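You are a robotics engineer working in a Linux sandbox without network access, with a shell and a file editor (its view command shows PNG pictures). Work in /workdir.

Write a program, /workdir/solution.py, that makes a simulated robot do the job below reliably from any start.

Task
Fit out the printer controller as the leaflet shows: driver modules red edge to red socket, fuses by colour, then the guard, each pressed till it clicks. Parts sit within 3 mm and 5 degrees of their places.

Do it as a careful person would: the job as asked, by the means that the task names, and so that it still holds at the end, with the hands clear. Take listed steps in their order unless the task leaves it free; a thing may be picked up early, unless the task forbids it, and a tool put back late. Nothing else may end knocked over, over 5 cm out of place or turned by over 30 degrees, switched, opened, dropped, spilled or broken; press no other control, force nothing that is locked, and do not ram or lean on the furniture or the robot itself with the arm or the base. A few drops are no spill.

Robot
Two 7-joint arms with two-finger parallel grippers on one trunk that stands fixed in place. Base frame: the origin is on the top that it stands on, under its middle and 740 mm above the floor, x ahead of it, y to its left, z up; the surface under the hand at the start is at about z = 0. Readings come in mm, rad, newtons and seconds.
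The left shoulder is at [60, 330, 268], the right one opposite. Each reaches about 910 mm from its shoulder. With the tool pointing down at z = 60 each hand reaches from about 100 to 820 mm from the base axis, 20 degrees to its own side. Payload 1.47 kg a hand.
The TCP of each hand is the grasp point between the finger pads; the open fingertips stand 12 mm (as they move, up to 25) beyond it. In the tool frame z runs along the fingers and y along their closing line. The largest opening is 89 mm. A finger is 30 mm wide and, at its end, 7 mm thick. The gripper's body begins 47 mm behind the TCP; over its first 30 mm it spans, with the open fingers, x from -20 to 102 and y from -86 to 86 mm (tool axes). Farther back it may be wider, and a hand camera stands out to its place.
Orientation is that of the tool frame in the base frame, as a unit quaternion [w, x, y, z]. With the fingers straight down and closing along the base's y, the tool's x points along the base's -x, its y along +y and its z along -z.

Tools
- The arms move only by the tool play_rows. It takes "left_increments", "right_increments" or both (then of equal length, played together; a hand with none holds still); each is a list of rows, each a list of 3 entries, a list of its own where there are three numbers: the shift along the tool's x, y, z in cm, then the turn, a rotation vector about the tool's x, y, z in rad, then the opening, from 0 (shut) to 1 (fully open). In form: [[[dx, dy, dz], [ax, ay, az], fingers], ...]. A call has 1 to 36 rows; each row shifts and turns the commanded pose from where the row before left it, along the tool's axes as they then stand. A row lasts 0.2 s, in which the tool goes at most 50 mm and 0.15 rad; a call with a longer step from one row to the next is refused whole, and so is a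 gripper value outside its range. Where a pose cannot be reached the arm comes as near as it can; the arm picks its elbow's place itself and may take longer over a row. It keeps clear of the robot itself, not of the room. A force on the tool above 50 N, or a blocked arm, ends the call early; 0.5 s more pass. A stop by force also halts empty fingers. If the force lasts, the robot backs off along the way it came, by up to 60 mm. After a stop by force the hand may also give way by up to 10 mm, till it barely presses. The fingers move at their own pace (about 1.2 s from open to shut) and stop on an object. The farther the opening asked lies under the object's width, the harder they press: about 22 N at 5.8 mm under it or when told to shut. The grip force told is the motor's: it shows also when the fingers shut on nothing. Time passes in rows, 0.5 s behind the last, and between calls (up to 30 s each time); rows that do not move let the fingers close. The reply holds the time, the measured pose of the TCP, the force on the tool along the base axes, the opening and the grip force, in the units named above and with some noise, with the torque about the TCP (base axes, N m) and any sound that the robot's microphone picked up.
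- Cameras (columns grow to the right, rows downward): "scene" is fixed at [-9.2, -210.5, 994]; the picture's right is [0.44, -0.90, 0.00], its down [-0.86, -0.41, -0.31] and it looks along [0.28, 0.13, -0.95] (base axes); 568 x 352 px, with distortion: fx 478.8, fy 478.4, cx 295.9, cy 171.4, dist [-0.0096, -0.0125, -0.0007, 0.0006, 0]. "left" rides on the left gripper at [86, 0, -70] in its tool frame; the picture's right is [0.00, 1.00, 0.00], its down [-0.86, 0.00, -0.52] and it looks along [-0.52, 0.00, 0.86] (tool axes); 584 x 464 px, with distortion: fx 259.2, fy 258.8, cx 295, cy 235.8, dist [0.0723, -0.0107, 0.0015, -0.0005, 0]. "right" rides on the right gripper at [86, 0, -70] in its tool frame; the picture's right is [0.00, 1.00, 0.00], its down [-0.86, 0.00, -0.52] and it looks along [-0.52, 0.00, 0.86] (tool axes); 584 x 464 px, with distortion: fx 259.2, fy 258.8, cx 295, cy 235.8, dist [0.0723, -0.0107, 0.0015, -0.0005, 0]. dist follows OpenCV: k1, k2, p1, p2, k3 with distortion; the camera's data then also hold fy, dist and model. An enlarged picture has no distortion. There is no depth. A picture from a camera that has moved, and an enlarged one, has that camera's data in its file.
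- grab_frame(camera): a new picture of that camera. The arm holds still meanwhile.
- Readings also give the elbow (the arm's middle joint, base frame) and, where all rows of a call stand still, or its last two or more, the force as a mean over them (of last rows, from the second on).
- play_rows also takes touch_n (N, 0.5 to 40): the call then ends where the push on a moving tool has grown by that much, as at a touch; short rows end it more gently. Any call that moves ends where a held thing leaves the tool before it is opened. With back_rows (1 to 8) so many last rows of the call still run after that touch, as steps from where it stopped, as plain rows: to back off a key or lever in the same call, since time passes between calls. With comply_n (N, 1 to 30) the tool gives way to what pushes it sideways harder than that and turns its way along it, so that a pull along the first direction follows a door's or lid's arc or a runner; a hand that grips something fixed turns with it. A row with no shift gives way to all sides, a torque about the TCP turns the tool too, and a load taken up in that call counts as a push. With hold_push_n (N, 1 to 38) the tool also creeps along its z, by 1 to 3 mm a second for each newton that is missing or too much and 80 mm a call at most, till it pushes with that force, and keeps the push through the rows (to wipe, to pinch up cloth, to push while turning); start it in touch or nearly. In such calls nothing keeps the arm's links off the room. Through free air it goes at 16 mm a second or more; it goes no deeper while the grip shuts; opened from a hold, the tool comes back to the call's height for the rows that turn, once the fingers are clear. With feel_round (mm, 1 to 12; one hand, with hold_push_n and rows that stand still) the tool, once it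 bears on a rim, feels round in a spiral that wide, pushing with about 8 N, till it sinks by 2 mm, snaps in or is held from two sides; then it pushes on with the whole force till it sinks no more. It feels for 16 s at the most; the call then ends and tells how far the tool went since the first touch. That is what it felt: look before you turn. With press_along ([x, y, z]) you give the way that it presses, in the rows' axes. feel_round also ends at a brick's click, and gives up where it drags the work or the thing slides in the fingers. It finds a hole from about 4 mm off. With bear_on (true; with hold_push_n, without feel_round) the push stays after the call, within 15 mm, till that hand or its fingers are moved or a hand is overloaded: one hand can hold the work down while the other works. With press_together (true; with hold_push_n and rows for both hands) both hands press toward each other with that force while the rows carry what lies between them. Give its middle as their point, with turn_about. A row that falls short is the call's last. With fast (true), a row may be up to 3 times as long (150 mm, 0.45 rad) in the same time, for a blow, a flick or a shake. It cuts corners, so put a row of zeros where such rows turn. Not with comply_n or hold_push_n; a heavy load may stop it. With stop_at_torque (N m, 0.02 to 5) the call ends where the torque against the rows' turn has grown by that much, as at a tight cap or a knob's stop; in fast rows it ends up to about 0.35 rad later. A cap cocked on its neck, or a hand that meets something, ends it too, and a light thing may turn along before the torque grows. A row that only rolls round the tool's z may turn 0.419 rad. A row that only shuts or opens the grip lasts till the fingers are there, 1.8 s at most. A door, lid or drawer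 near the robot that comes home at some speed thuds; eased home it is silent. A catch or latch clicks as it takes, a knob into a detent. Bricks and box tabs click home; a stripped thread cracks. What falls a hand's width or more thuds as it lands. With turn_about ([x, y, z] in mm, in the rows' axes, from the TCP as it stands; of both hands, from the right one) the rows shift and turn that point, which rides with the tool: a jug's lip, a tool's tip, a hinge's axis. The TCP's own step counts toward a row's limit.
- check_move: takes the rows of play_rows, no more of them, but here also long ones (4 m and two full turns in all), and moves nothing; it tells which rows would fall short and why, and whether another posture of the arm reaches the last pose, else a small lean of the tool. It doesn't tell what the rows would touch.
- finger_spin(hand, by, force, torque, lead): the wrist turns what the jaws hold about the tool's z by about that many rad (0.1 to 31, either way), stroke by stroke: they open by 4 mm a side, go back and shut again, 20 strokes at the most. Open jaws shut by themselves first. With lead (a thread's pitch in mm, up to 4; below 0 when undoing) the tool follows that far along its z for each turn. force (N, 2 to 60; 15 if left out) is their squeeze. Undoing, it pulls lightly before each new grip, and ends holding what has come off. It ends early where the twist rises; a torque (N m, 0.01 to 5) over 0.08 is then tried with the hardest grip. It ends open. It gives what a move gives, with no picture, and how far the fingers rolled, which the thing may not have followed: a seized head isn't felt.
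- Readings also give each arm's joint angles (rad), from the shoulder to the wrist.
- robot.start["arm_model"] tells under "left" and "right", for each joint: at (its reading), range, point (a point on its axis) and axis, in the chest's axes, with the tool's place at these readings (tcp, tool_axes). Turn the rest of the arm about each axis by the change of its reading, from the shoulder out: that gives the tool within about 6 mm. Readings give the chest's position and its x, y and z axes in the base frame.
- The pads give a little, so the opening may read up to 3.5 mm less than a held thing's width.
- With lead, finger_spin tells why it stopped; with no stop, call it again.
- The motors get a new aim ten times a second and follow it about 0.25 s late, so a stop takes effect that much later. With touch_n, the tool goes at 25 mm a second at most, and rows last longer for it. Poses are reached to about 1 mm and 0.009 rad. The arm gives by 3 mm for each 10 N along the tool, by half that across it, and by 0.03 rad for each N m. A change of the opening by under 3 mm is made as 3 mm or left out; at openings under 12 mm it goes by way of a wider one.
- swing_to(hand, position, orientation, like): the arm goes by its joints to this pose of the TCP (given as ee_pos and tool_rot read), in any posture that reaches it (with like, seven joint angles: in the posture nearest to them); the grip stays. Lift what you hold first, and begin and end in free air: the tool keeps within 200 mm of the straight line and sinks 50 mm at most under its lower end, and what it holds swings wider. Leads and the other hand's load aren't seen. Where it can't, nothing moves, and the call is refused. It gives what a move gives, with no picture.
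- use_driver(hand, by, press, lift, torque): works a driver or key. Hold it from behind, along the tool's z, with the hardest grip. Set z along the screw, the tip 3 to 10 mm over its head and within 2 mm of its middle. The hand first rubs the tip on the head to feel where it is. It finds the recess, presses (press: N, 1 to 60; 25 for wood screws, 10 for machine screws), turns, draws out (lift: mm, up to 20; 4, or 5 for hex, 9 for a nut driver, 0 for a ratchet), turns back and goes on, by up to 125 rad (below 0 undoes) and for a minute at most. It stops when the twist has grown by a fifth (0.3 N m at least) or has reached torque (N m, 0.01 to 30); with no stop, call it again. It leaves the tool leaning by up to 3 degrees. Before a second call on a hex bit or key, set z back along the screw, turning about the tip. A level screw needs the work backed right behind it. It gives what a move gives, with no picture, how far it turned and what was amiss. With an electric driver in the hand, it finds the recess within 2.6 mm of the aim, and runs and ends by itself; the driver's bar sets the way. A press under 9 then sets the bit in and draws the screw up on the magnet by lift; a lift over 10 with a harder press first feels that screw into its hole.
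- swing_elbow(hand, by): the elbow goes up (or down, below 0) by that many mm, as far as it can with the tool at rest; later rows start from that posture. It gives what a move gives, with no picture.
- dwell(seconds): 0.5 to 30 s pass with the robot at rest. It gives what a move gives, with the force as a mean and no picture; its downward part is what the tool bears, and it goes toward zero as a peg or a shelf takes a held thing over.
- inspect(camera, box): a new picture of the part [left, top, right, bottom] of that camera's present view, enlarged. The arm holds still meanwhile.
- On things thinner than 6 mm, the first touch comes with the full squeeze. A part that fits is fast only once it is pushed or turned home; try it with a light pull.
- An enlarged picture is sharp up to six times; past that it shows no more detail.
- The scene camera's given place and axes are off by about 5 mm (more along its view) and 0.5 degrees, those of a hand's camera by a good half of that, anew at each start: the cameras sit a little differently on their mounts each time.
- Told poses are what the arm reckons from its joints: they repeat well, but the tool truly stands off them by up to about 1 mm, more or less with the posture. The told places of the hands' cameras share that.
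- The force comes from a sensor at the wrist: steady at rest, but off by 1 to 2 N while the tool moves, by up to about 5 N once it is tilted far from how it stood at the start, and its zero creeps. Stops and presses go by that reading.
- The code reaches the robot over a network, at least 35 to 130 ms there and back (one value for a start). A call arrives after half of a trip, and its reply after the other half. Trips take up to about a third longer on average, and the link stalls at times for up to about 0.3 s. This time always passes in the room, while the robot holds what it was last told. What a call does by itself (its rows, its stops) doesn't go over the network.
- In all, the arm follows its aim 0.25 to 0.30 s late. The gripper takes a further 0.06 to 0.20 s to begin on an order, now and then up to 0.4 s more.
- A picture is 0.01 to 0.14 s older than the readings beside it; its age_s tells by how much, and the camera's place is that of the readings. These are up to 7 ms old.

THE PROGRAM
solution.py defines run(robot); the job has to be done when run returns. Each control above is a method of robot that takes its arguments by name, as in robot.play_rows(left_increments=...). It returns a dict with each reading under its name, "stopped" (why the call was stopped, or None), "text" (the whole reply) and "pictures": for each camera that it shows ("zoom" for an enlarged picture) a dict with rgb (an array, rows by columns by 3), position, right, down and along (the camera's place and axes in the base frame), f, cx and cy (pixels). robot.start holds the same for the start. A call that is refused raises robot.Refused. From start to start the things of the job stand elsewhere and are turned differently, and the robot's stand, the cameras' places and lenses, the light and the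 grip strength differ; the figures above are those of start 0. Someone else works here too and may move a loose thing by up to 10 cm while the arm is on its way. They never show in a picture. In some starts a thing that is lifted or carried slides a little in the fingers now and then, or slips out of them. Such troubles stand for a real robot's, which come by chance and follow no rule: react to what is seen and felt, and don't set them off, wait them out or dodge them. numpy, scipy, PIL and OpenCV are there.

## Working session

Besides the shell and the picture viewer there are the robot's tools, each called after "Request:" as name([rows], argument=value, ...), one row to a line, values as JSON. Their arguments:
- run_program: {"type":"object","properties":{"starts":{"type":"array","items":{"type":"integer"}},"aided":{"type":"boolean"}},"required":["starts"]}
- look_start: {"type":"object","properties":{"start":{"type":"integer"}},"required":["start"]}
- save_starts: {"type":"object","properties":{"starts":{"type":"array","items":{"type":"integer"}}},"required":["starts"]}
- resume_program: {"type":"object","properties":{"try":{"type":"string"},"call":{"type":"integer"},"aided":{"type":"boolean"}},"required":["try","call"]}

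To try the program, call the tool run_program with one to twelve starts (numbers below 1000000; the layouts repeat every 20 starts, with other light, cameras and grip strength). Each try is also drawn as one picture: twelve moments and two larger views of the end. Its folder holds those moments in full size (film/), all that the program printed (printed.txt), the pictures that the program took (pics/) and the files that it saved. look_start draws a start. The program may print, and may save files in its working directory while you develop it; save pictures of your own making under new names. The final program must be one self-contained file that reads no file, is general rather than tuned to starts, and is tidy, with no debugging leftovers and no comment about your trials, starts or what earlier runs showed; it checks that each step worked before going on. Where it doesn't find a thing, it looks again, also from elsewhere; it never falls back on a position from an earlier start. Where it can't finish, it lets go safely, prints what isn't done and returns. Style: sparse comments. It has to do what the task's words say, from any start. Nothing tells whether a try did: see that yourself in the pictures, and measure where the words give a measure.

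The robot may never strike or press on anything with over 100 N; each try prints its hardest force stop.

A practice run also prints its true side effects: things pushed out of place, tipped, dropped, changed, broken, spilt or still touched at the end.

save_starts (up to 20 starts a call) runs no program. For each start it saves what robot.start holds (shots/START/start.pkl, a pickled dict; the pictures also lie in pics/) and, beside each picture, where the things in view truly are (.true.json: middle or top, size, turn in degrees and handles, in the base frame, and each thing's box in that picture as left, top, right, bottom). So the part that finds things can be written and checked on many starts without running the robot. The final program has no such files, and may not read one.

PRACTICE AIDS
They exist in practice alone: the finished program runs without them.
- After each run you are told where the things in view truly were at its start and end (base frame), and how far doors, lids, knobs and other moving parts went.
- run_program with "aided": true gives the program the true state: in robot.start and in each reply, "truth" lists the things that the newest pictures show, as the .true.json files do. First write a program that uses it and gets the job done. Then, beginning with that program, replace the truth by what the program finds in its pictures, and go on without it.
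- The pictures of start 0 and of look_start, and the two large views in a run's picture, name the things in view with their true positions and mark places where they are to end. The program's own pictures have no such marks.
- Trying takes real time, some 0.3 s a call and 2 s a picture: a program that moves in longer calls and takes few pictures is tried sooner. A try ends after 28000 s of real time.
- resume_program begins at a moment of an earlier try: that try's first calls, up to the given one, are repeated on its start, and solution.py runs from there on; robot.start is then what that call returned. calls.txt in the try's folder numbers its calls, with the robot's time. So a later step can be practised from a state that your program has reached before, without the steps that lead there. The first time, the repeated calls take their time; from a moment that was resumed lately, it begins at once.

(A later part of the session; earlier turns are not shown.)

```bash
cd /workdir/dev; cat p4_arm.py p5_task.py
```

```text
# ---------------------------------------------------------------- arms

DOWN = np.diag([-1.0, 1, -1])
LENS, SIGHT = np.array([86.0, 0, -70]), unit(np.array([-0.518, 0, 0.8555]))
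MOUNT = pose(np.c_[Y, np.cross(SIGHT, Y), SIGHT], LENS)
WIDEST = 88.9
# Joint angles: elbow up and wrist straight; the right arm with its shoulder turned out of the left hand's way.
HOME, ASIDE = (0, -0.6, 0, 2.1, 0, 1.7, 0), (0.3, -0.85, -0.9, 2.04, -0.62, 1.68, -0.96)


def fingertip(width):
    """How far the fingertips stand beyond the TCP."""
    return (55 ** 2 - (width / 2 - 9) ** 2) ** 0.5 - 29.5


def finger_boxes(width, opening):
    """The room that the fingers take up between two openings."""
    tip = fingertip(width)
    return np.array([box for side in (-1, 1) for box in (
        [0, side * ((width + opening) / 4 + 3.5), tip - 19, 15, (opening - width) / 4 + 3.5, 19],
        [0, side * (opening / 2 + 11), tip - 27, 9, 4.5, 20])])


def hand_boxes(width, opening):
    return np.vstack([finger_boxes(width, opening), [0, 0, -41, 24, opening / 2 + 46, 37],
                      [62, 0, -76, 42, 30, 17], [0, 0, -165, 52, 58, 88]])


def sight_boxes(width):
    """What the hand's own camera sees of the hand."""
    return np.vstack([finger_boxes(width, width)] + [[0, side * (width / 2 + 27), -44, 19, 19, 34] for side in (-1, 1)])


class Arm:
    def __init__(self, robot, side):
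        self.robot, self.side, self.sign = robot, side, 1 if side == "left" else -1
        self.shoulder = np.array([60, 330 * self.sign, 268])
        self.mount, self.gains, self.opening, self.clicks, self.middle = MOUNT, None, WIDEST, 0, 0.0
        self.read(robot.start)
        self.aim = self.pose

    def read(self, reply):
        self.reply, self.stopped = reply, reply.get("stopped")
        value = {key[len(self.side) + 1:]: reply[key] for key in reply if key.startswith(self.side + "_")}
        self.pose = pose(Rotation.from_quat(np.roll(value["tool_rot"], -1)).as_matrix(), value["ee_pos"])
        self.width, self.force, self.joints = value["width"], np.array(value["wrist_force"]), value["joint angles"]
        self.clicks += "snap" in str(reply.get("heard"))

    @property
    def gripping(self):
        return self.width > self.opening + 1.5

    @property
    def twisted(self):
        return self.pose[2, 2] < -0.95 and (self.joints[5] < 0.15 or max(np.abs(self.joints)[[2, 4]]) > 1.4)

    def heading(self, points):
        out = points - self.shoulder
        return np.arctan2(out[..., 1], out[..., 0])

    def posture(self, tools):
        """The tool's lean as a rotation vector, and its twist: 0 with the camera away from the shoulder."""
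        lean = align(-Z, tools[..., :3, 2])
        side = np.einsum("...ji,...j->...i", lean, tools[..., :3, 0])
        twist = np.arctan2(side[..., 1], side[..., 0]) - self.heading(tools[..., :3, 3])
        return turn_vector(lean), (twist + np.pi) % (2 * np.pi) - np.pi

    def flips(self, tools):
        """Whether the tool leans so far away from the shoulder that the wrist would flip over."""
        out = (tools[:, :3, 3] - self.shoulder) * (1, 1, 0)
        along, across = np.sum(tools[:, :3, 2] * unit(out), 1), np.cross(tools[:, :3, 2], unit(out))[:, 2]
        return along - np.abs(across) > (norm(out, axis=1) - 300) / 400 + 0.1

    def tool(self, points, twist, lean=0 * Z):
        return pose(turn(lean) @ turn(np.multiply.outer(self.heading(points) + twist + np.pi, Z)) @ DOWN, points)

    def wrists(self, tools):
        """Where the wrist is: it stands out towards the shoulder."""
        back = tools[:, :3, 3] - 247 * tools[:, :3, 2]
        inward = unit((self.shoulder - back) * (1, 1, 0))
        return back + 76 * np.einsum("nij,nj->ni", align(-Z, tools[:, :3, 2]), inward)

    def cramped(self, tools):
        """From 0 to 1, how near the elbow comes to being fully folded."""
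        return ramp(norm(self.wrists(tools) - self.shoulder, axis=1), 105, 75)

    def clearance(self, tools, boxes, obstacles, cap=3.0):
        """As clearance, with the wrist."""
        wrists = pose(tools[:, :3, :3], self.wrists(tools))
        return np.minimum(clearance(tools, boxes, obstacles, cap),
                          clearance(wrists, np.array([[0, 0, 0, 48, 48, 48.0]]), obstacles, cap))

    def rows(self, goals, step, swing):
        rows, T = [], self.aim
        for goal in goals:
            way, spin = goal[:3, 3] - T[:3, 3], turn_vector(T[:3, :3].T @ goal[:3, :3])
            n = int(max(norm(way) / step, norm(spin) / swing)) + 1
            for k in range(n):
                R = T[:3, :3] @ turn(spin * k / n)
                rows.append([(way @ R / n / 10).tolist(), (spin / n).tolist(), self.opening / WIDEST])
            T = goal
        return rows

    def still(self, count):
        return [[[0, 0, 0], [0, 0, 0], self.opening / WIDEST]] * count

    def play(self, rows, **options):
        for k in range(0, len(rows), 36):
            self.read(self.robot.play_rows(**{self.side + "_increments": rows[k:k + 36]}, **options))
            if self.stopped:
                break
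        return not self.stopped

    def move(self, *goals, step=40, swing=0.14, **options):
        """Plays rows through the goals. The aim follows the pose that the robot was told to hold."""
        start = self.aim
        self.play(self.rows(goals, step, swing) + self.still(2), **options)
        self.aim = goals[-1]
        if self.stopped:
            way = unit(goals[-1][:3, 3] - start[:3, 3])
            self.aim = shift(way * (way @ (self.pose - self.aim)[:3, 3])) @ self.aim
        off, turned = apart(self.aim, self.pose)
        if "the measured one" in str(self.stopped) or (off > 1.8 or turned > 0.9) and (self.stopped or norm(self.force) < 6):
            self.aim = self.pose
        return not self.stopped and off < 9

    def bear(self, force, rest):
        """Steps the aim till the tool pushes down that hard and nothing pushes it aside. `rest` is the free reading."""
        for _ in range(14):
            felt = self.force - rest
            if abs(felt[2] - force) < 0.6 + 0.05 * force and norm(felt[:2]) < 2 + 0.1 * force:
                break
            step = np.r_[np.clip(felt[:2] / 9, -0.6, 0.6), np.clip((felt[2] - force) / 2.8, -1.6, 3)]
            self.move(shift(step) @ self.aim, step=1)

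    def feel_round(self):
        self.play(self.still(10), hold_push_n=20, feel_round=2.5, press_along=(-self.aim[2, :3]).tolist())
        self.aim = self.pose

    def jaws(self, opening):
        self.opening = float(np.clip(opening, 0, WIDEST))
        return self.play(self.still(4))

    def tool_at(self, joints):
        model, T = self.robot.start["arm_model"][self.side], shift(self.robot.start["chest position"])
        for axis, point, change in zip(model["axis"], model["point"], joints - model["at"]):
            T = T @ shift(point) @ pose(turn(np.multiply(axis, change))) @ inv(shift(point))
        return T @ pose(np.transpose(model["tool_axes"]), model["tcp"])

    def swing(self, posture):
        """Goes into a posture by the joints, in short swings high above the table."""
        for joints in np.linspace(self.joints, posture, 6)[1:]:
            T = self.tool_at(joints)
            if T[2, 3] > 300:
                with contextlib.suppress(self.robot.Refused):
                    self.read(self.robot.swing_to(
                        hand=self.side, position=T[:3, 3].tolist(), like=joints.tolist(),
                        orientation=np.roll(Rotation.from_matrix(T[:3, :3]).as_quat(), 1).tolist()))
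        self.aim = self.pose

    def reaches(self, *goals):
        reply = self.robot.check_move(**{self.side + "_increments": self.rows(goals, 400, 0.8)})
        return not reply.get(self.side + " hand would fall short")

    def zoom(self, point, span):
        """An enlarged picture that spans about that many mm round the point."""
        eye = self.pose @ self.mount
        q = apply(inv(eye), point)
        size = np.array([584, 464])
        half = np.clip(span / 2 / q[2] * 259 / 232, 1 / 6, 0.84) * size / 2
        flat = q[:2] / q[2]
        middle = np.clip(flat * (1 + 0.07 * min(flat @ flat, 1.5)) * 259 + size / 2, half, size - half)
        box = np.r_[middle - half, middle + half].round().astype(int).tolist()
        picture = self.robot.inspect(camera=self.side, box=box)["pictures"]["zoom"]
        if self.gains is None:
            self.gains = balance(View(picture, eye, 1, []))
        return View(picture, eye, self.gains, [(self.pose, sight_boxes(self.width))])


def calibrate(tools, sightings):
    """The camera's mount and the controller's pose, from its poses as seen from several tool poses."""
    points = grid((-60, 60), (-30, 30), (0, 9))
    first = tools[0] @ MOUNT @ sightings[0]

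    def unpack(x):
        return MOUNT @ pose(turn(x[3:6] / 100), x[:3]), nudge(first, x[6:] / (1, 1, 1, 100, 100, 100), 0 * Z)

    def misses(x):
        mount, T = unpack(x)
        gaps = [apply(at @ mount @ seen, points) - apply(T, points) for at, seen in zip(tools, sightings)]
        return np.r_[np.ravel(gaps) / 0.5, x[:3] / 3, x[3:6] / 1.2, (T - LYING[CONTROLLER])[2] * (300, 300, 0, 3)]

    fit = least_squares(misses, np.zeros(12), loss="soft_l1")
    return *unpack(fit.x), np.sqrt(np.mean(fit.fun[:-10] ** 2)) / 2


# ---------------------------------------------------------------- grips

Grip = collections.namedtuple("Grip", "hold opening pose")


@functools.cache
def grips(model, index):
    """For one of the model's holds: poses of the part in the tool frame, and how poor each grip is."""
    hold = model.holds[index]
    tip, spins = fingertip(hold.size[hold.axis]), turn(np.outer(rad(np.arange(0, 360, 5)), Y))
    turns = np.concatenate([spins, HALF_TURN[:3, :3] @ spins]) @ align(EYE[hold.axis], Y)
    offsets = grid((-15, -12, -9, -5, 0, 5, 9, 12, 15), [0], tip - np.arange(-5, 11, 0.75))
    face = grid(*[[0] if k == hold.axis else np.linspace(-0.45, 0.45, 8) for k in range(3)]) * hold.size
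    face = (face @ turns.transpose(0, 2, 1))[:, None] + offsets[:, None]
    patch = ramp(np.minimum(15 - np.abs(face[..., 0]), tip - face[..., 2]), 0, 2.2).mean(-1)
    poses = pose(turns[:, None], offsets - (turns @ hold.centre)[:, None])
    costs = hold.cost + 1.5 * (1 - patch) ** 2 + 0.002 * offsets[:, 0] ** 2 + 0.01 * (tip - offsets[:, 2])
    return poses[patch > 0.18], costs[patch > 0.18]


def backed_off(tools, by):
    """The tool poses moved as nearly upwards as the plane of the pads allows."""
    closing = tools[..., :3, 1]
    return shift(unit(Z - closing * closing[..., 2:]) * by) @ tools


def centred(T, hold, middle):
    """A part's pose in the tool frame after the jaws have squared it and brought it to their middle."""
    axis = T[:3, hold.axis]
    T = nudge(T, np.r_[0, 0, 0, turn_vector(align(axis, Y * np.sign(axis[1])))], hold.centre)
    return shift(Y * (middle - apply(T, hold.centre)[1])) @ T


def levelled(T, hold):
    """A part's pose with a hold's axis made level, where it nearly is: the jaws will square it."""
    axis = T[:3, hold.axis]
    return nudge(T, np.r_[0, 0, 0, turn_vector(align(axis, axis * (1, 1, abs(axis[2]) > 0.14)))], hold.centre)


# ---------------------------------------------------------------- the job

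class Trouble(Exception):
    """Something is not as planned or as last seen."""


STATIONS = {"left": [(270, 0, -120), (330, 250, 0), (330, -160, 0), (520, 230, 0), (400, 60, 90), (240, 180, -90)],
            "right": [(300, -190, 60), (260, -90, -30), (290, -400, 150), (330, -520, 0), (400, -380, -60)]}
SPOTS = {"left": grid(np.arange(300, 481, 45), np.arange(150, 421, 45), [0]),
         "right": grid(np.arange(240, 421, 45), np.arange(-600, -350, 45), [0])}
PARKING = {"left": (260, 600, 340), "right": (230, -660, 340)}


class Scene:
    """What is known of the table, and how an arm moves over it and looks at it."""

    def __init__(self, robot):
        self.left, self.right = Arm(robot, "left"), Arm(robot, "right")
        self.arm, self.big, self.loose, self.fitted, self.held = self.right, {}, [], {}, None

    def things(self):
        return [*self.big.values(), *self.loose, *self.fitted.values()]

    def obstacles(self, without=None):
        return [TABLE] + [(t.pose, t.model.bulk) for t in self.things() if t is not without]

    def sights(self, views, thing=None):
        """The views with all other things in the way."""
        shapes = [t.shape for t in self.things() + [self.held] if t and t is not thing]
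        return [view.past(shapes) for view in views]

    def missing(self):
        """The models of the parts for the arm at work that are not accounted for."""
        models = collections.Counter(model for model, _ in STEPS if (model is GUARD) == (self.arm is self.right))
        return list(models - collections.Counter(thing.model for thing in self.things() + [self.held] if thing))

    def route(self, start, goal, load=None):
        """Tool poses that lead from over one pose to over another, above all that stands on the table."""
        arm, share = self.arm, np.linspace(0, 1, 25)
        (lean, twist), (last_lean, last_twist) = arm.posture(start), arm.posture(goal)
        points = start[:3, 3] + np.outer(share, (goal - start)[:3, 3])
        # The way bends round the arm's own shoulder: what fell there would be out of reach.
        out = (points - arm.shoulder) * (1, 1, 0)
        radii = norm(out, axis=1)
        least = np.minimum(np.minimum(radii[0] + 400 * share, radii[-1] + 400 * share[::-1]), 220)
        line = arm.tool(points + unit(out) * np.maximum(least - radii, 0)[:, None],
                        twist + share * (last_twist - twist), lean + np.outer(share, last_lean - lean))
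        hand = hand_boxes(0, arm.opening + 10)
        load = load or self.held
        low = lowest(line, hand)
        if load:
            low = np.minimum(low, lowest(line @ load.local, load.model.bulk))
        floors = np.array([55, 95, 140, 200, 290] if LEAFLET in self.big else [290])
        ways = raised(line, np.maximum(floors[:, None] - low, 0))
        tools, obstacles = ways.reshape(-1, 4, 4), [thing.shape for thing in self.big.values()]
        gaps = arm.clearance(tools, hand, obstacles, 15)
        if load:
            gaps = np.minimum(gaps, clearance(tools @ load.local, load.model.bulk, obstacles, 15))
        levels = ((gaps < 14).reshape(len(floors), -1).T * np.arange(1, len(floors) + 1)).max(1)
        if levels.max() < len(floors):
            return list(ways[maximum_filter1d(levels, 7), np.arange(len(line))][::3])
        return None

    def go(self, *goals, **options):
        if not self.arm.move(*goals, **options):
            raise Trouble(f"the {self.arm.side} arm was stopped: {self.arm.stopped or 'out of reach'}")

    def untwist(self):
        """Brings a wrist that has flipped over back to its usual posture, high above the table."""
        arm = self.arm
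        if arm.twisted:
            high = shift((340, 280 * arm.sign, 400) - arm.aim[:3, 3]) @ arm.aim
            for way in ([raised(arm.aim, 400 - arm.aim[2, 3])], self.route(arm.aim, high)):
                if way and arm.reaches(*way):
                    self.go(*way)
                    return arm.swing(HOME)

    def travel(self, goal):
        """Goes to the goal, feeling its way where that lies low. False if there is no way there."""
        self.untwist()
        way = self.route(self.arm.aim, goal)
        if not way or not self.arm.reaches(*way, goal):
            return False
        self.go(*way, step=30 if self.held else 45)
        if apart(way[-1], goal)[0] > 0.5:
            self.go(goal, step=5, touch_n=5)
        return True

    def park(self):
        arm, spot = self.arm, np.array(PARKING[self.arm.side], float)
        if not self.held:
            arm.opening = WIDEST
        if not any(self.travel(arm.tool(spot, twist * arm.sign)) for twist in rad([-90, 0, 90])):
            raise Trouble(f"the {arm.side} arm cannot get out of the way")
        if arm is self.right:
            arm.swing(ASIDE)

    def use(self, arm):
        if arm is not self.arm:
            self.park()
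            self.arm = arm

    def glimpses(self, point, span, thing=None, distance=215):
        """Pictures of a point from one side after another."""
        arm, shapes = self.arm, [t.shape for t in self.things() if t is not thing]
        if not self.held:
            arm.opening = WIDEST
        inward, count = unit((SPOTS[arm.side].mean(0) - point) * (1, 1, 0)), 0
        for aside, twist in itertools.product((0, 70), rad([-95, 10, 110, -45, 60, -140, 145]) * arm.sign):
            goal = arm.tool(point + aside * inward, twist) @ shift(-LENS - SIGHT * distance)
            way = unit(apply(goal, LENS) - point)
            seen = first_hit((point + 10 * way)[None], way[None], shapes)[0] > distance
            room = arm.clearance(goal[None], hand_boxes(0, arm.opening), self.obstacles(), 10)[0] > 8
            if count < 7 and seen and room and norm(goal[:2, 3] - arm.shoulder[:2]) > 175 and self.travel(goal):
                count += 1
                yield arm.zoom(point, span)

    def overviews(self):
        """Wide pictures from one station after another, once the big things have been found in them."""
        arm, views = self.arm, []
        unseen = [CONTROLLER, LEAFLET, BOARD] if arm is self.left else [CONTROLLER]
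        for x, y, twist in STATIONS[arm.side]:
            if self.travel(arm.tool(np.array([x, y, 330.0]), rad(twist))):
                views += [arm.zoom((x, y + side * arm.sign, 0), 380) for side in (130, -150)]
                for model in list(unseen):
                    others = [thing.shape for thing in self.big.values() if thing.model not in unseen]
                    T, share, score = locate(model, [view.past(others) for view in views])
                    if share > 0.45 and score > 13:
                        known = self.big.setdefault(model, Thing(model, T))
                        if max(apart(known.pose, T)) > 2.5:
                            known.pose = T
                        unseen.remove(model)
                # The guard, lying on the controller, washes out its colours.
                if not unseen or arm is self.right and len(views) > 4:
                    yield views
        if unseen:
            raise Trouble(f"the {unseen[0].name} is not to be seen")

    def sight_controller(self, view):
        controller = self.big[CONTROLLER]
        views = self.sights([view], controller)
        T = climb(CONTROLLER, controller.pose, views, UPRIGHT * (2, 2, 2, 0, 0, 0.015))[0]
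        T = refit(CONTROLLER, T, views, UPRIGHT * (1, 1, 2, 0, 0, 0.01), 0.75, 4,
                  reaches=(4, 3, 2, 1.3, 0.8, 0.5), free=UPRIGHT)[0]
        return fit_edges(CONTROLLER, T, views, (1, 0.7, 0.5, 0.5, 0.5))

    def calibrate(self):
        """Finds how the hand's camera sits on its mount by looking at the controller from several sides."""
        next(self.overviews())
        arm, controller, tools, sightings = self.arm, self.big[CONTROLLER], [], []
        for view in self.glimpses(controller.centre, 170, controller):
            T, share = self.sight_controller(view)
            if share > 0.6:
                tools.append(arm.pose)
                sightings.append(inv(view.pose) @ T)
            if len(tools) >= 3:
                mount, T, scatter = calibrate(tools, sightings)
                if scatter < 0.15 * len(tools):
                    arm.mount, controller.pose = mount, T
                    return
        raise Trouble("the controller does not look the same from all sides")

    def coloured(self):
        """The known shapes whose colours could be taken for a part's."""
        prints = {CONTROLLER: grown(CONTROLLER.solid[2:], 2), LEAFLET: np.array([[0, 165, -45, 216, 140, 51.0]])}
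        return [(t.pose, prints.get(t.model, grown(t.model.solid, 2)))
                for t in self.things() + [self.held] if t and t.model is not BOARD]

    def patches(self, views, colours):
        """The places of the blobs in the pictures, the largest first."""
        ground = [TABLE, self.big[BOARD].shape, self.big[CONTROLLER].shape]
        known = self.coloured() + [(t.pose, grown(t.model.solid, 8)) for t in self.big.values() if not colours]
        blobs = [blob for view in views for blob in view.blobs(colours, known, ground)]
        return [point for _, point in sorted(blobs, key=lambda blob: -blob[0])]

    def examine(self, near):
        """Measures the part that lies near a point and adds it to the loose ones."""
        views, models = [], self.missing()
        for view in self.glimpses(near, 1.15 * max(model.span for model in models)):
            views += self.sights([view])
            if len(views) < 2:
                continue
            seen = spots(views, {model.colour for model in models}, near, self.coloured())
            finds = {model: find_part(model, seen[model.colour], views) for model in models if model.colour in seen}
            if not finds and len(views) > 2:
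                return False
            model = max(finds, key=lambda model: merit(finds[model]), default=None)
            if model and finds[model][1] > max(0.9 - 0.1 * len(views), 0.4):
                self.loose.append(Thing(model, finds[model][0]))
                return True
        return False

    def survey(self, model):
        """Forgets the loose parts and finds them anew, looking on till one of the model is among them."""
        self.loose, visited, close = [], [], []
        colours = ["orange"] if model is GUARD else ["blue", "gold", "red"]
        for wide in self.overviews():
            # A module on its head shows little colour from afar, so plain specks get a closer look.
            seen = self.patches(wide[-2:], colours)
            for point in self.patches(wide[-2:], []):
                if all(norm(point - other) > 25 for other in seen):
                    seen.append(point)
                    close.append(self.arm.zoom(point, 100))
            while self.missing() and len(visited) < 25:
                points = [point for point in self.patches(wide + close, colours)
                          if all(norm(point - other) > 9 for other in visited)]
                if not points:
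                    break
                visited.append(points[0])
                self.examine(points[0])
            if any(thing.model is model for thing in self.loose):
                return
```

```bash
cd /workdir/dev; cat p1_geo.py p2_models.py
```

```text
"""Fits out the printer controller: four driver modules, two fuses, then the guard.

Lengths are in mm. Poses are 4x4 matrices. Things are modelled as sets of boxes; they are found
by colour, measured by fitting the models' edges to enlarged pictures, and turned upright by
setting them down and gripping them anew.
"""
import collections
import contextlib
import copy
import functools
import itertools

import cv2
import numpy as np
from scipy.ndimage import maximum_filter1d
from scipy.optimize import least_squares
from scipy.spatial.transform import Rotation

X, Y, Z = EYE = np.eye(3)
rad, norm, inv = np.radians, np.linalg.norm, np.linalg.inv
rng = np.random.default_rng(0)


# ---------------------------------------------------------------- geometry

def turn(vector):
    return Rotation.from_rotvec(vector).as_matrix()


def turn_vector(R):
    return Rotation.from_matrix(R).as_rotvec()


def unit(v):
    return v / (norm(v, axis=-1, keepdims=True) + 1e-12)


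def angle(a, b):
    return np.degrees(np.arccos(np.clip(np.sum(unit(a) * unit(b), -1), -1, 1)))


def pose(R=EYE, t=(0, 0, 0)):
    R, t = np.asarray(R, float), np.asarray(t, float)
    T = np.zeros(np.broadcast_shapes(R.shape[:-2], t.shape[:-1]) + (4, 4))
    T[..., :3, :3], T[..., :3, 3], T[..., 3, 3] = R, t, 1
    return T


def shift(t):
    return pose(EYE, t)


def apply(T, points):
    return np.asarray(points, float) @ T[:3, :3].T + T[:3, 3]


def nudge(T, step, about):
    """T shifted by step[:3] and turned by step[3:] round its own point `about`."""
    R = turn(step[..., 3:]) @ T[..., :3, :3]
    return pose(R, T[..., :3, 3] + (T[..., :3, :3] - R) @ about + step[..., :3])


def apart(A, B, about=(0, 0, 0)):
    return (norm(apply(A, about) - apply(B, about)),
            np.degrees(norm(turn_vector(A[:3, :3].T @ B[:3, :3]))))


def alike(A, B):
    """For each pair of poses, whether they lie within some 20 mm and 20 degrees of each other."""
    return np.abs((A - B) * (60, 60, 60, 1)).max((-2, -1)) < 20


def align(a, b):
    """The least turn that takes direction a to b."""
    return turn(unit(np.cross(a, b)) * rad(angle(a, b))[..., None])


def sphere(n):
    k = np.arange(n) + 0.5
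    z, a = 1 - 2 * k / n, k * np.pi * (3 - 5 ** 0.5)
    return np.stack([np.sqrt(1 - z * z) * np.cos(a), np.sqrt(1 - z * z) * np.sin(a), z], 1)


def grid(*axes):
    return np.stack(np.meshgrid(*axes, indexing="ij"), -1).reshape(-1, len(axes)).astype(float)


def ray_hits(origins, ways, boxes):
    """How far each ray runs to each box (centre, half size); inf where it misses."""
    near, far = -np.inf, np.inf
    for k in range(3):
        rate = 1 / np.where(np.abs(ways[:, k]) < 1e-9, 1e-9, ways[:, k])[:, None]
        middle = (boxes[:, k] - origins[:, k, None]) * rate
        reach = boxes[:, 3 + k] * np.abs(rate)
        near, far = np.maximum(near, middle - reach), np.minimum(far, middle + reach)
    return np.where((near <= far) & (far > 0), near, np.inf)


def first_hit(origins, ways, shapes):
    """How far each ray runs to the nearest of the shapes (pose, boxes)."""
    runs = np.full(len(ways), np.inf)
    for T, boxes in shapes:
        runs = np.minimum(runs, ray_hits(apply(inv(T), origins), ways @ T[:3, :3], boxes).min(1))
    return runs


def clearance(poses, boxes, obstacles, cap=3.0):
    """How far the boxes, at each of the poses, stay from the obstacles (pose, boxes), up to cap."""
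    least = np.full(len(poses), float(cap))
    for (T, fixed), first in itertools.product(obstacles, range(0, len(poses), 1500)):
        local = inv(T) @ poses[first:first + 1500]
        own = local[:, :3, :3].transpose(0, 2, 1)
        between = (boxes[:, :3] @ own + local[:, None, :3, 3])[:, :, None] - fixed[:, :3]
        gap = (np.abs(between) - (boxes[:, 3:] @ np.abs(own))[:, :, None] - fixed[:, 3:]).max(-1)
        n, k, m = np.nonzero(gap < cap)
        crossed = unit(np.cross(own[n][:, :, None], EYE) + 1e-6).reshape(-1, 9, 3)
        axes = np.concatenate([own[n], crossed], 1)
        more = (np.abs(axes @ between[n, k, m, :, None]) - np.abs(axes) @ fixed[m, 3:, None]
                - np.abs(axes @ local[n, :3, :3]) @ boxes[k, 3:, None])
        np.minimum.at(least, first + n, np.maximum(gap[n, k, m], more.max((1, 2))))
    return least


def corners(boxes):
    return boxes[:, None, :3] + boxes[:, None, 3:] * grid(*[(-1, 1)] * 3)


def grown(boxes, by):
    return boxes + np.repeat([0, by], 3)


def lowest(T, boxes):
    return (T[..., 2, :3] @ corners(boxes).reshape(-1, 3).T).min(-1) + T[..., 2, 3]


def raised(T, by):
    return shift(np.multiply.outer(by, Z)) @ T


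# ---------------------------------------------------------------- models

PAINTS = ["blue", "gold", "red", "black", "grey", "pins", "green", "orange", "wood", "paper",
          "not green", "not wood", "not paper"]
DIRECTIONS, NOTHING, HALF_TURN = sphere(500), np.zeros((0, 6)), pose(turn(Z * np.pi))
ATTITUDES = np.array([turn(Z * a) @ align(up, Z) for up in sphere(150) for a in rad(np.arange(0, 360, 15))])
# A box that the pads may pinch along an axis, and wider boxes that they must then miss.
Hold = collections.namedtuple("Hold", "axis centre size keep_off cost for_pressing")


class Model:
    """Boxes, with sample points along their edges and painted points on their faces."""

    def __init__(self, name, spacing, centre=(0, 0, 0)):
        self.name, self.colour, self.spacing = name, name.split()[0], spacing
        self.centre = np.array(centre, float)
        self.boxes, self.glass, self.edges, self.pitch = NOTHING, NOTHING, np.zeros((0, 14)), np.inf
        self.painted, self.marks, self.faces = np.zeros((0, 7)), np.zeros((0, 4)), None
        self.holds, self.rests, self.prongs, self.grain = [], [], 0, 1.0
        self.span, self.sights = 60, [((0, 0, 2), 70)]
        self.attitudes, self.turns = ATTITUDES, [np.eye(4), HALF_TURN]

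    @property
    def solid(self):
        return self.painted[:, :6] if len(self.painted) else self.boxes

    @property
    def bulk(self):
        return np.vstack([self.solid, self.glass])

    def line(self, middle, along, half, n1=Z, n2=Z, rounding=0.0):
        n = max(1, round(2 * half / self.spacing))
        half = max(half - 0.3 - rounding, 0.01)
        rows = [[*(middle + along * half * ((2 * k + 1) / n - 1)), *along, *n1, *n2, rounding, self.pitch]
                for k in range(n)]
        self.edges = np.vstack([self.edges, rows])

    def box(self, centre, size, paint=None, rounding=0.0, edges="all"):
        centre, half = np.array(centre, float), np.array(size) / 2
        self.boxes = np.vstack([self.boxes, [*centre, *half]])
        if paint:
            self.paint(centre, size, paint)
        for a, i, j in itertools.product(range(3), (-1, 1), (-1, 1)):
            n1, n2 = EYE[a - 1] * i, EYE[a - 2] * j
            if edges == "all" or edges == "upper" and min(n1[2], n2[2]) >= 0 or edges == "upright" and a == 2:
                self.line(centre + (n1 + n2) * half, EYE[a], half[a], n1, n2, rounding)

    def paint(self, centre, size, paint):
        self.painted = np.vstack([self.painted, [*centre, *np.array(size) / 2, PAINTS.index(paint)]])

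    def outline(self, centre, width, length, corner=0):
        for side in (-1, 1):
            self.line(np.array(centre) + Y * side * length / 2, X, width / 2 - corner)
            self.line(np.array(centre) + X * side * width / 2, Y, length / 2 - corner)

    def mark(self, points, paint):
        self.marks = np.vstack([self.marks, np.c_[points, np.full(len(points), PAINTS.index(paint))]])

    def hold(self, axis, centre, size, keep_off=NOTHING, cost=0.0, for_pressing=False):
        self.holds.append(Hold(axis, np.array(centre, float), np.array(size, float), keep_off, cost, for_pressing))

    def seen_from(self, ways):
        """For each viewing direction the painted points in sight: x, y, z, paint (-1 pads)."""
        if len(self.marks):
            return np.where(ways[:, 2, None, None] < -0.2, self.marks, -1).astype(np.float32)
        if self.faces is None:
            reach = norm(corners(self.solid) - self.centre, axis=2).max()
            sheet = grid(*[np.linspace(-reach, reach, 34)] * 2, [-60])
            self.grain, seen = (2 * reach / 33) ** 2, []
            for way in DIRECTIONS:
                origins = self.centre + sheet @ align(Z, way).T
                runs = ray_hits(origins, np.tile(way, (len(sheet), 1)), self.painted)
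                hit = np.isfinite(runs.min(1))
                seen.append(np.c_[origins[hit] + runs.min(1)[hit, None] * way,
                                  self.painted[runs.argmin(1)[hit], 6]])
            self.faces = np.full((len(seen), max(map(len, seen)), 4), -1, np.float32)
            for face, points in zip(self.faces, seen):
                face[:len(points)] = points
        return self.faces[(ways @ DIRECTIONS.T).argmax(1)]

    def contour(self, eye, reach=0):
        """The edge points in sight from `eye` with no like edge within `reach`, and their directions."""
        edges = self.edges[self.edges[:, 13] > 3 * reach]
        at, along, n1, n2 = (edges[:, k:k + 3] for k in (0, 3, 6, 9))
        ray = unit(eye - at)
        f1, f2 = (ray * n1).sum(1), (ray * n2).sum(1)
        out = unit(np.cross(along, ray))
        out *= np.sign((out * (n1 + n2)).sum(1))[:, None]
        out = np.where(((f1 > 0) & (f2 > 0))[:, None], unit(n1 + n2), out)
        ok = (np.maximum(f1, f2) > 0.1) & ((np.minimum(f1, f2) < 0) | (edges[:, 12] < 1))
        ok[ok] = np.isinf(ray_hits((at + 0.06 * (n1 + n2))[ok], ray[ok], self.boxes)).all(1)
        return (at + edges[:, 12:13] * (out - n1 - n2))[ok], along[ok]


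class Thing:
    """A model at a pose. With a carrier (an arm, the controller) it rides along."""

    def __init__(self, model, T, carrier=None):
        self.model, self.carrier = model, carrier
        self.pose = T

    @property
    def pose(self):
        return self.carrier.pose @ self.local if self.carrier else self.local

    @pose.setter
    def pose(self, T):
        self.local = inv(self.carrier.pose) @ T if self.carrier else T

    @property
    def centre(self):
        return apply(self.pose, self.model.centre)

    @property
    def shape(self):
        return self.pose, self.model.solid


def make_module(colour):
    """Origin between the headers' undersides; the red edge lies at -x."""
    m = Model(colour + " module", 1.2, (0, 0, 10.6))
    m.box((0, 0, 3.3), (15.3, 20.4, 1.6), "grey", 0.1)
    for side, paint in ((-1, "red"), (1, "black")):
        m.box((6.55 * side, 0, 1.25), (2.2, 20.2, 2.5), paint, 0.1)
        m.box((7 * side, 0, 4.7), (1.3, 20.2, 1.2), paint, 0.1)
        m.paint((6.35 * side, 0, -3), (0.7, 18.5, 6), "pins")
        for k in range(8):
            m.box((6.35 * side, 2.54 * (k - 3.5), -3), (0.7, 0.7, 6), edges="upright")
    m.box((0, 0, 5.55), (12, 15, 2.9), rounding=0.1)
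    for k in range(6):
        m.box((0, 2.77 * (k - 2.5), 12), (12, 1.15, 10), rounding=0.1)
    m.paint((0, 0, 10.55), (12, 15, 12.9), colour)
    base = np.array([[0, 0, 0, 7.65, 10.2, 6]])
    for axis, cost in ((0, 0.2), (1, 0)):
        m.hold(axis, (0, 0, 10.55), (12, 15, 12.9), base, cost, True)
        m.hold(axis, (0, 0, 2.5), (15.3, 20.4, 4), cost=0.7)
    m.hold(2, (0, 0, 5.5), (13.4, 15, 23), cost=0.6)
    m.rests = rad([97 * Y, -97 * Y, 102 * X, -102 * X])
    m.prongs, m.turns = 6, [np.eye(4)]
    return m


def make_fuse(colour):
    """Origin under the body, between the blades."""
    m = Model(colour + " fuse", 0.8, (0, 0, 6.3))
    m.box((0, 0, 5.25), (18.7, 4, 10.5), colour, 0.55)
    m.box((0, 0, 11.5), (19.25, 5.5, 2), colour, 0.55)
    for side in (-1, 1):
        m.box((4.62 * side, 0, -3.25), (5.1, 0.65, 6.5), "grey", 0.1)
    m.hold(0, (0, 0, 8.5), (19.2, 4.6, 8))
    m.hold(1, (0, 0, 9), (19, 5.4, 7), for_pressing=True)
    m.hold(2, (0, 0, 3), (14.5, 0.65, 19), cost=1.8)
    m.rests = rad([86 * X, -86 * X])
    m.prongs = 6.5
    return m


SOCKETS = [(x, 22, 8.8) for x in (-48, -16, 16, 48)]
HOLDERS = [(-52, -24, 8.7), (-16, -24, 8.7)]
POSTS = grid((-83, 83), (-44, 44))
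STANDS = [(-30, 55, 8.4), (30, 55, 8.4)]
GUARD_SEAT = (0, 0, 32)


def make_controller():
    """Origin on top of the circuit board, in its middle."""
    m = Model("controller", 2.0)
    m.box((0, 0, -0.8), (150, 84, 1.6))
    m.box((0, 0, -24), (200, 110, 32), edges=None)
    for x, y, z in SOCKETS:
        for side in (-1, 1):
            m.pitch = 4
            m.box((x + 6.35 * side, y, z / 2), (4, 22.6, z), rounding=0.2, edges="upper")
            m.pitch = 1.8
            for k in range(8):
                m.outline((x + 6.35 * side, y + 2.54 * (k - 3.5), z + 0.02), 1.39, 1.39)
        m.box((x, 38.5, 4), (12, 5, 8), edges=None)
        m.mark(grid([x - 6.35], y + np.linspace(-9, 9, 10), [z]), "red")
    for (x, y, z), colour in zip(HOLDERS, ("red", "blue")):
        m.pitch = 5
        m.box((x, y, z / 2), (23.9, 8.8, z), rounding=0.5, edges="upper")
        m.box((x, -35, -0.05), (24.2, 8.2, 0.2), edges=None)
        m.pitch = 2.5
        for side in (-1, 1):
            m.outline((x + 4.65 * side, y, z + 0.02), 5.9, 1.8)
        m.mark(grid(x + np.array([-10, -9, 9, 10]), (-37, -35, -33), [0]), colour)
    m.box((21, -19, 0.85), (13.8, 13.8, 1.7), edges=None)
    m.box((59.4, -19, 6), (11, 24, 12), edges=None)
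    m.box((43, -18, 5), (8, 20, 10), edges=None)
    for x, y in POSTS:
        m.box((x, y, 15.5), (9, 9, 47), edges=None)
        m.mark(grid([x], [y], np.linspace(0, 30, 8)), "orange")
    m.mark(grid(np.linspace(-70, 70, 15), (-8, -2, 4), [0]), "green")
    m.mark(grid((-71, 71), np.linspace(-30, 30, 7), [0]), "green")
    m.mark(grid((-80, 80), np.linspace(-30, 30, 7), [0]), "not green")
    m.mark(grid(np.linspace(-60, 60, 9), (-47, 47), [0]), "not green")
    return m


def make_board():
    """The board that the parts come on. Origin on its top, in the middle."""
    m = Model("board", 2.0)
    m.box((0, 0, -4.5), (130, 150, 9), rounding=0.5, edges="upper")
    for x, y in grid((-30, 30), (-35, 15)):
        m.box((x, y, 5.2), (10.2, 24, 10.4), rounding=0.5, edges="upper")
        m.mark(grid([x], y + np.linspace(-8, 8, 5), [9]), "not wood")
    for x, y, z in STANDS:
        for side in (-1, 1):
            m.box((x, y + 3.4 * side, z / 2), (22, 5, z), rounding=0.4, edges="upper")
        m.mark(grid(x + np.linspace(-8, 8, 5), (y - 3, y + 3), [7]), "not wood")
    m.mark(grid((-60, -48, -10, 0, 10, 48, 60), np.linspace(-70, 70, 9), [0]), "wood")
    m.mark(grid((-77, -70, 70, 77), np.linspace(-70, 70, 7), [0]), "not wood")
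    m.mark(grid(np.linspace(-60, 60, 7), (-87, -80, 80, 87), [0]), "not wood")
    return m


def make_leaflet():
    """Origin in the middle of the lower edge; y runs up the sheet."""
    m = Model("leaflet", 4.0)
    m.outline((0, 148.5, 0.02), 420, 297)
    m.box((0, 148.5, -45), (420, 297, 90), edges=None)
    m.mark(grid(np.linspace(-205, 205, 18), (3, 14, 130, 150, 290), [0]), "paper")
    m.mark(grid((-207, -196, 196, 207), np.linspace(10, 280, 12), [0]), "paper")
    m.mark(grid(np.linspace(-205, 205, 18), (-18, -7), [0]), "not paper")
    m.mark(grid((-228, -217, 217, 228), np.linspace(10, 280, 12), [0]), "not paper")
    return m


def make_guard():
    """Origin in the middle of the clear plate's underside."""
    m = Model("orange guard", 1.0, (0, 0, 13))
    m.box((0, 0, 13.1), (47.8, 13.5, 17.6), "orange", 2.3)
    m.pitch, m.spacing = 2, 5
    m.outline((0, 0, 4), 181.5, 103.8, corner=7)
    for (x, y), a in itertools.product(POSTS, np.arange(16) * np.pi / 8):
        m.line(np.array([x + 3 * np.cos(a), y + 3 * np.sin(a), 4]), turn(Z * a) @ Y, 0.1)
    m.glass = np.array([[0, 0, 2, 91, 52, 2.0]])
    m.hold(1, (0, 0, 14), (26, 14, 12), m.glass, for_pressing=True)
    m.hold(0, (0, 0, 14), (47.8, 10, 12), m.glass, 0.6, for_pressing=True)
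    m.attitudes = np.vstack([ATTITUDES[ATTITUDES[:, 2, 2] > 0.75], turn(np.outer(rad(np.arange(0, 360, 6)), Z))])
    m.prongs, m.span = 7, 130
    m.sights = [((0, 0, 10), 120)] + [((x, y, 0), 60) for x, y in POSTS]
    return m


TABLE = np.eye(4), np.array([[300, 0, -50, 1500, 1500, 50.0]])
CONTROLLER, BOARD, LEAFLET, GUARD = make_controller(), make_board(), make_leaflet(), make_guard()
LYING = {CONTROLLER: shift(Z * 39.2), LEAFLET: pose(turn(X * rad(63.2))), BOARD: shift(Z * 8.6)}
BLUE_MODULE, GOLD_MODULE = make_module("blue"), make_module("gold")
RED_FUSE, BLUE_FUSE = make_fuse("red"), make_fuse("blue")
STEPS = list(zip([BLUE_MODULE] * 3 + [GOLD_MODULE, RED_FUSE, BLUE_FUSE, GUARD], SOCKETS + HOLDERS + [GUARD_SEAT]))
```

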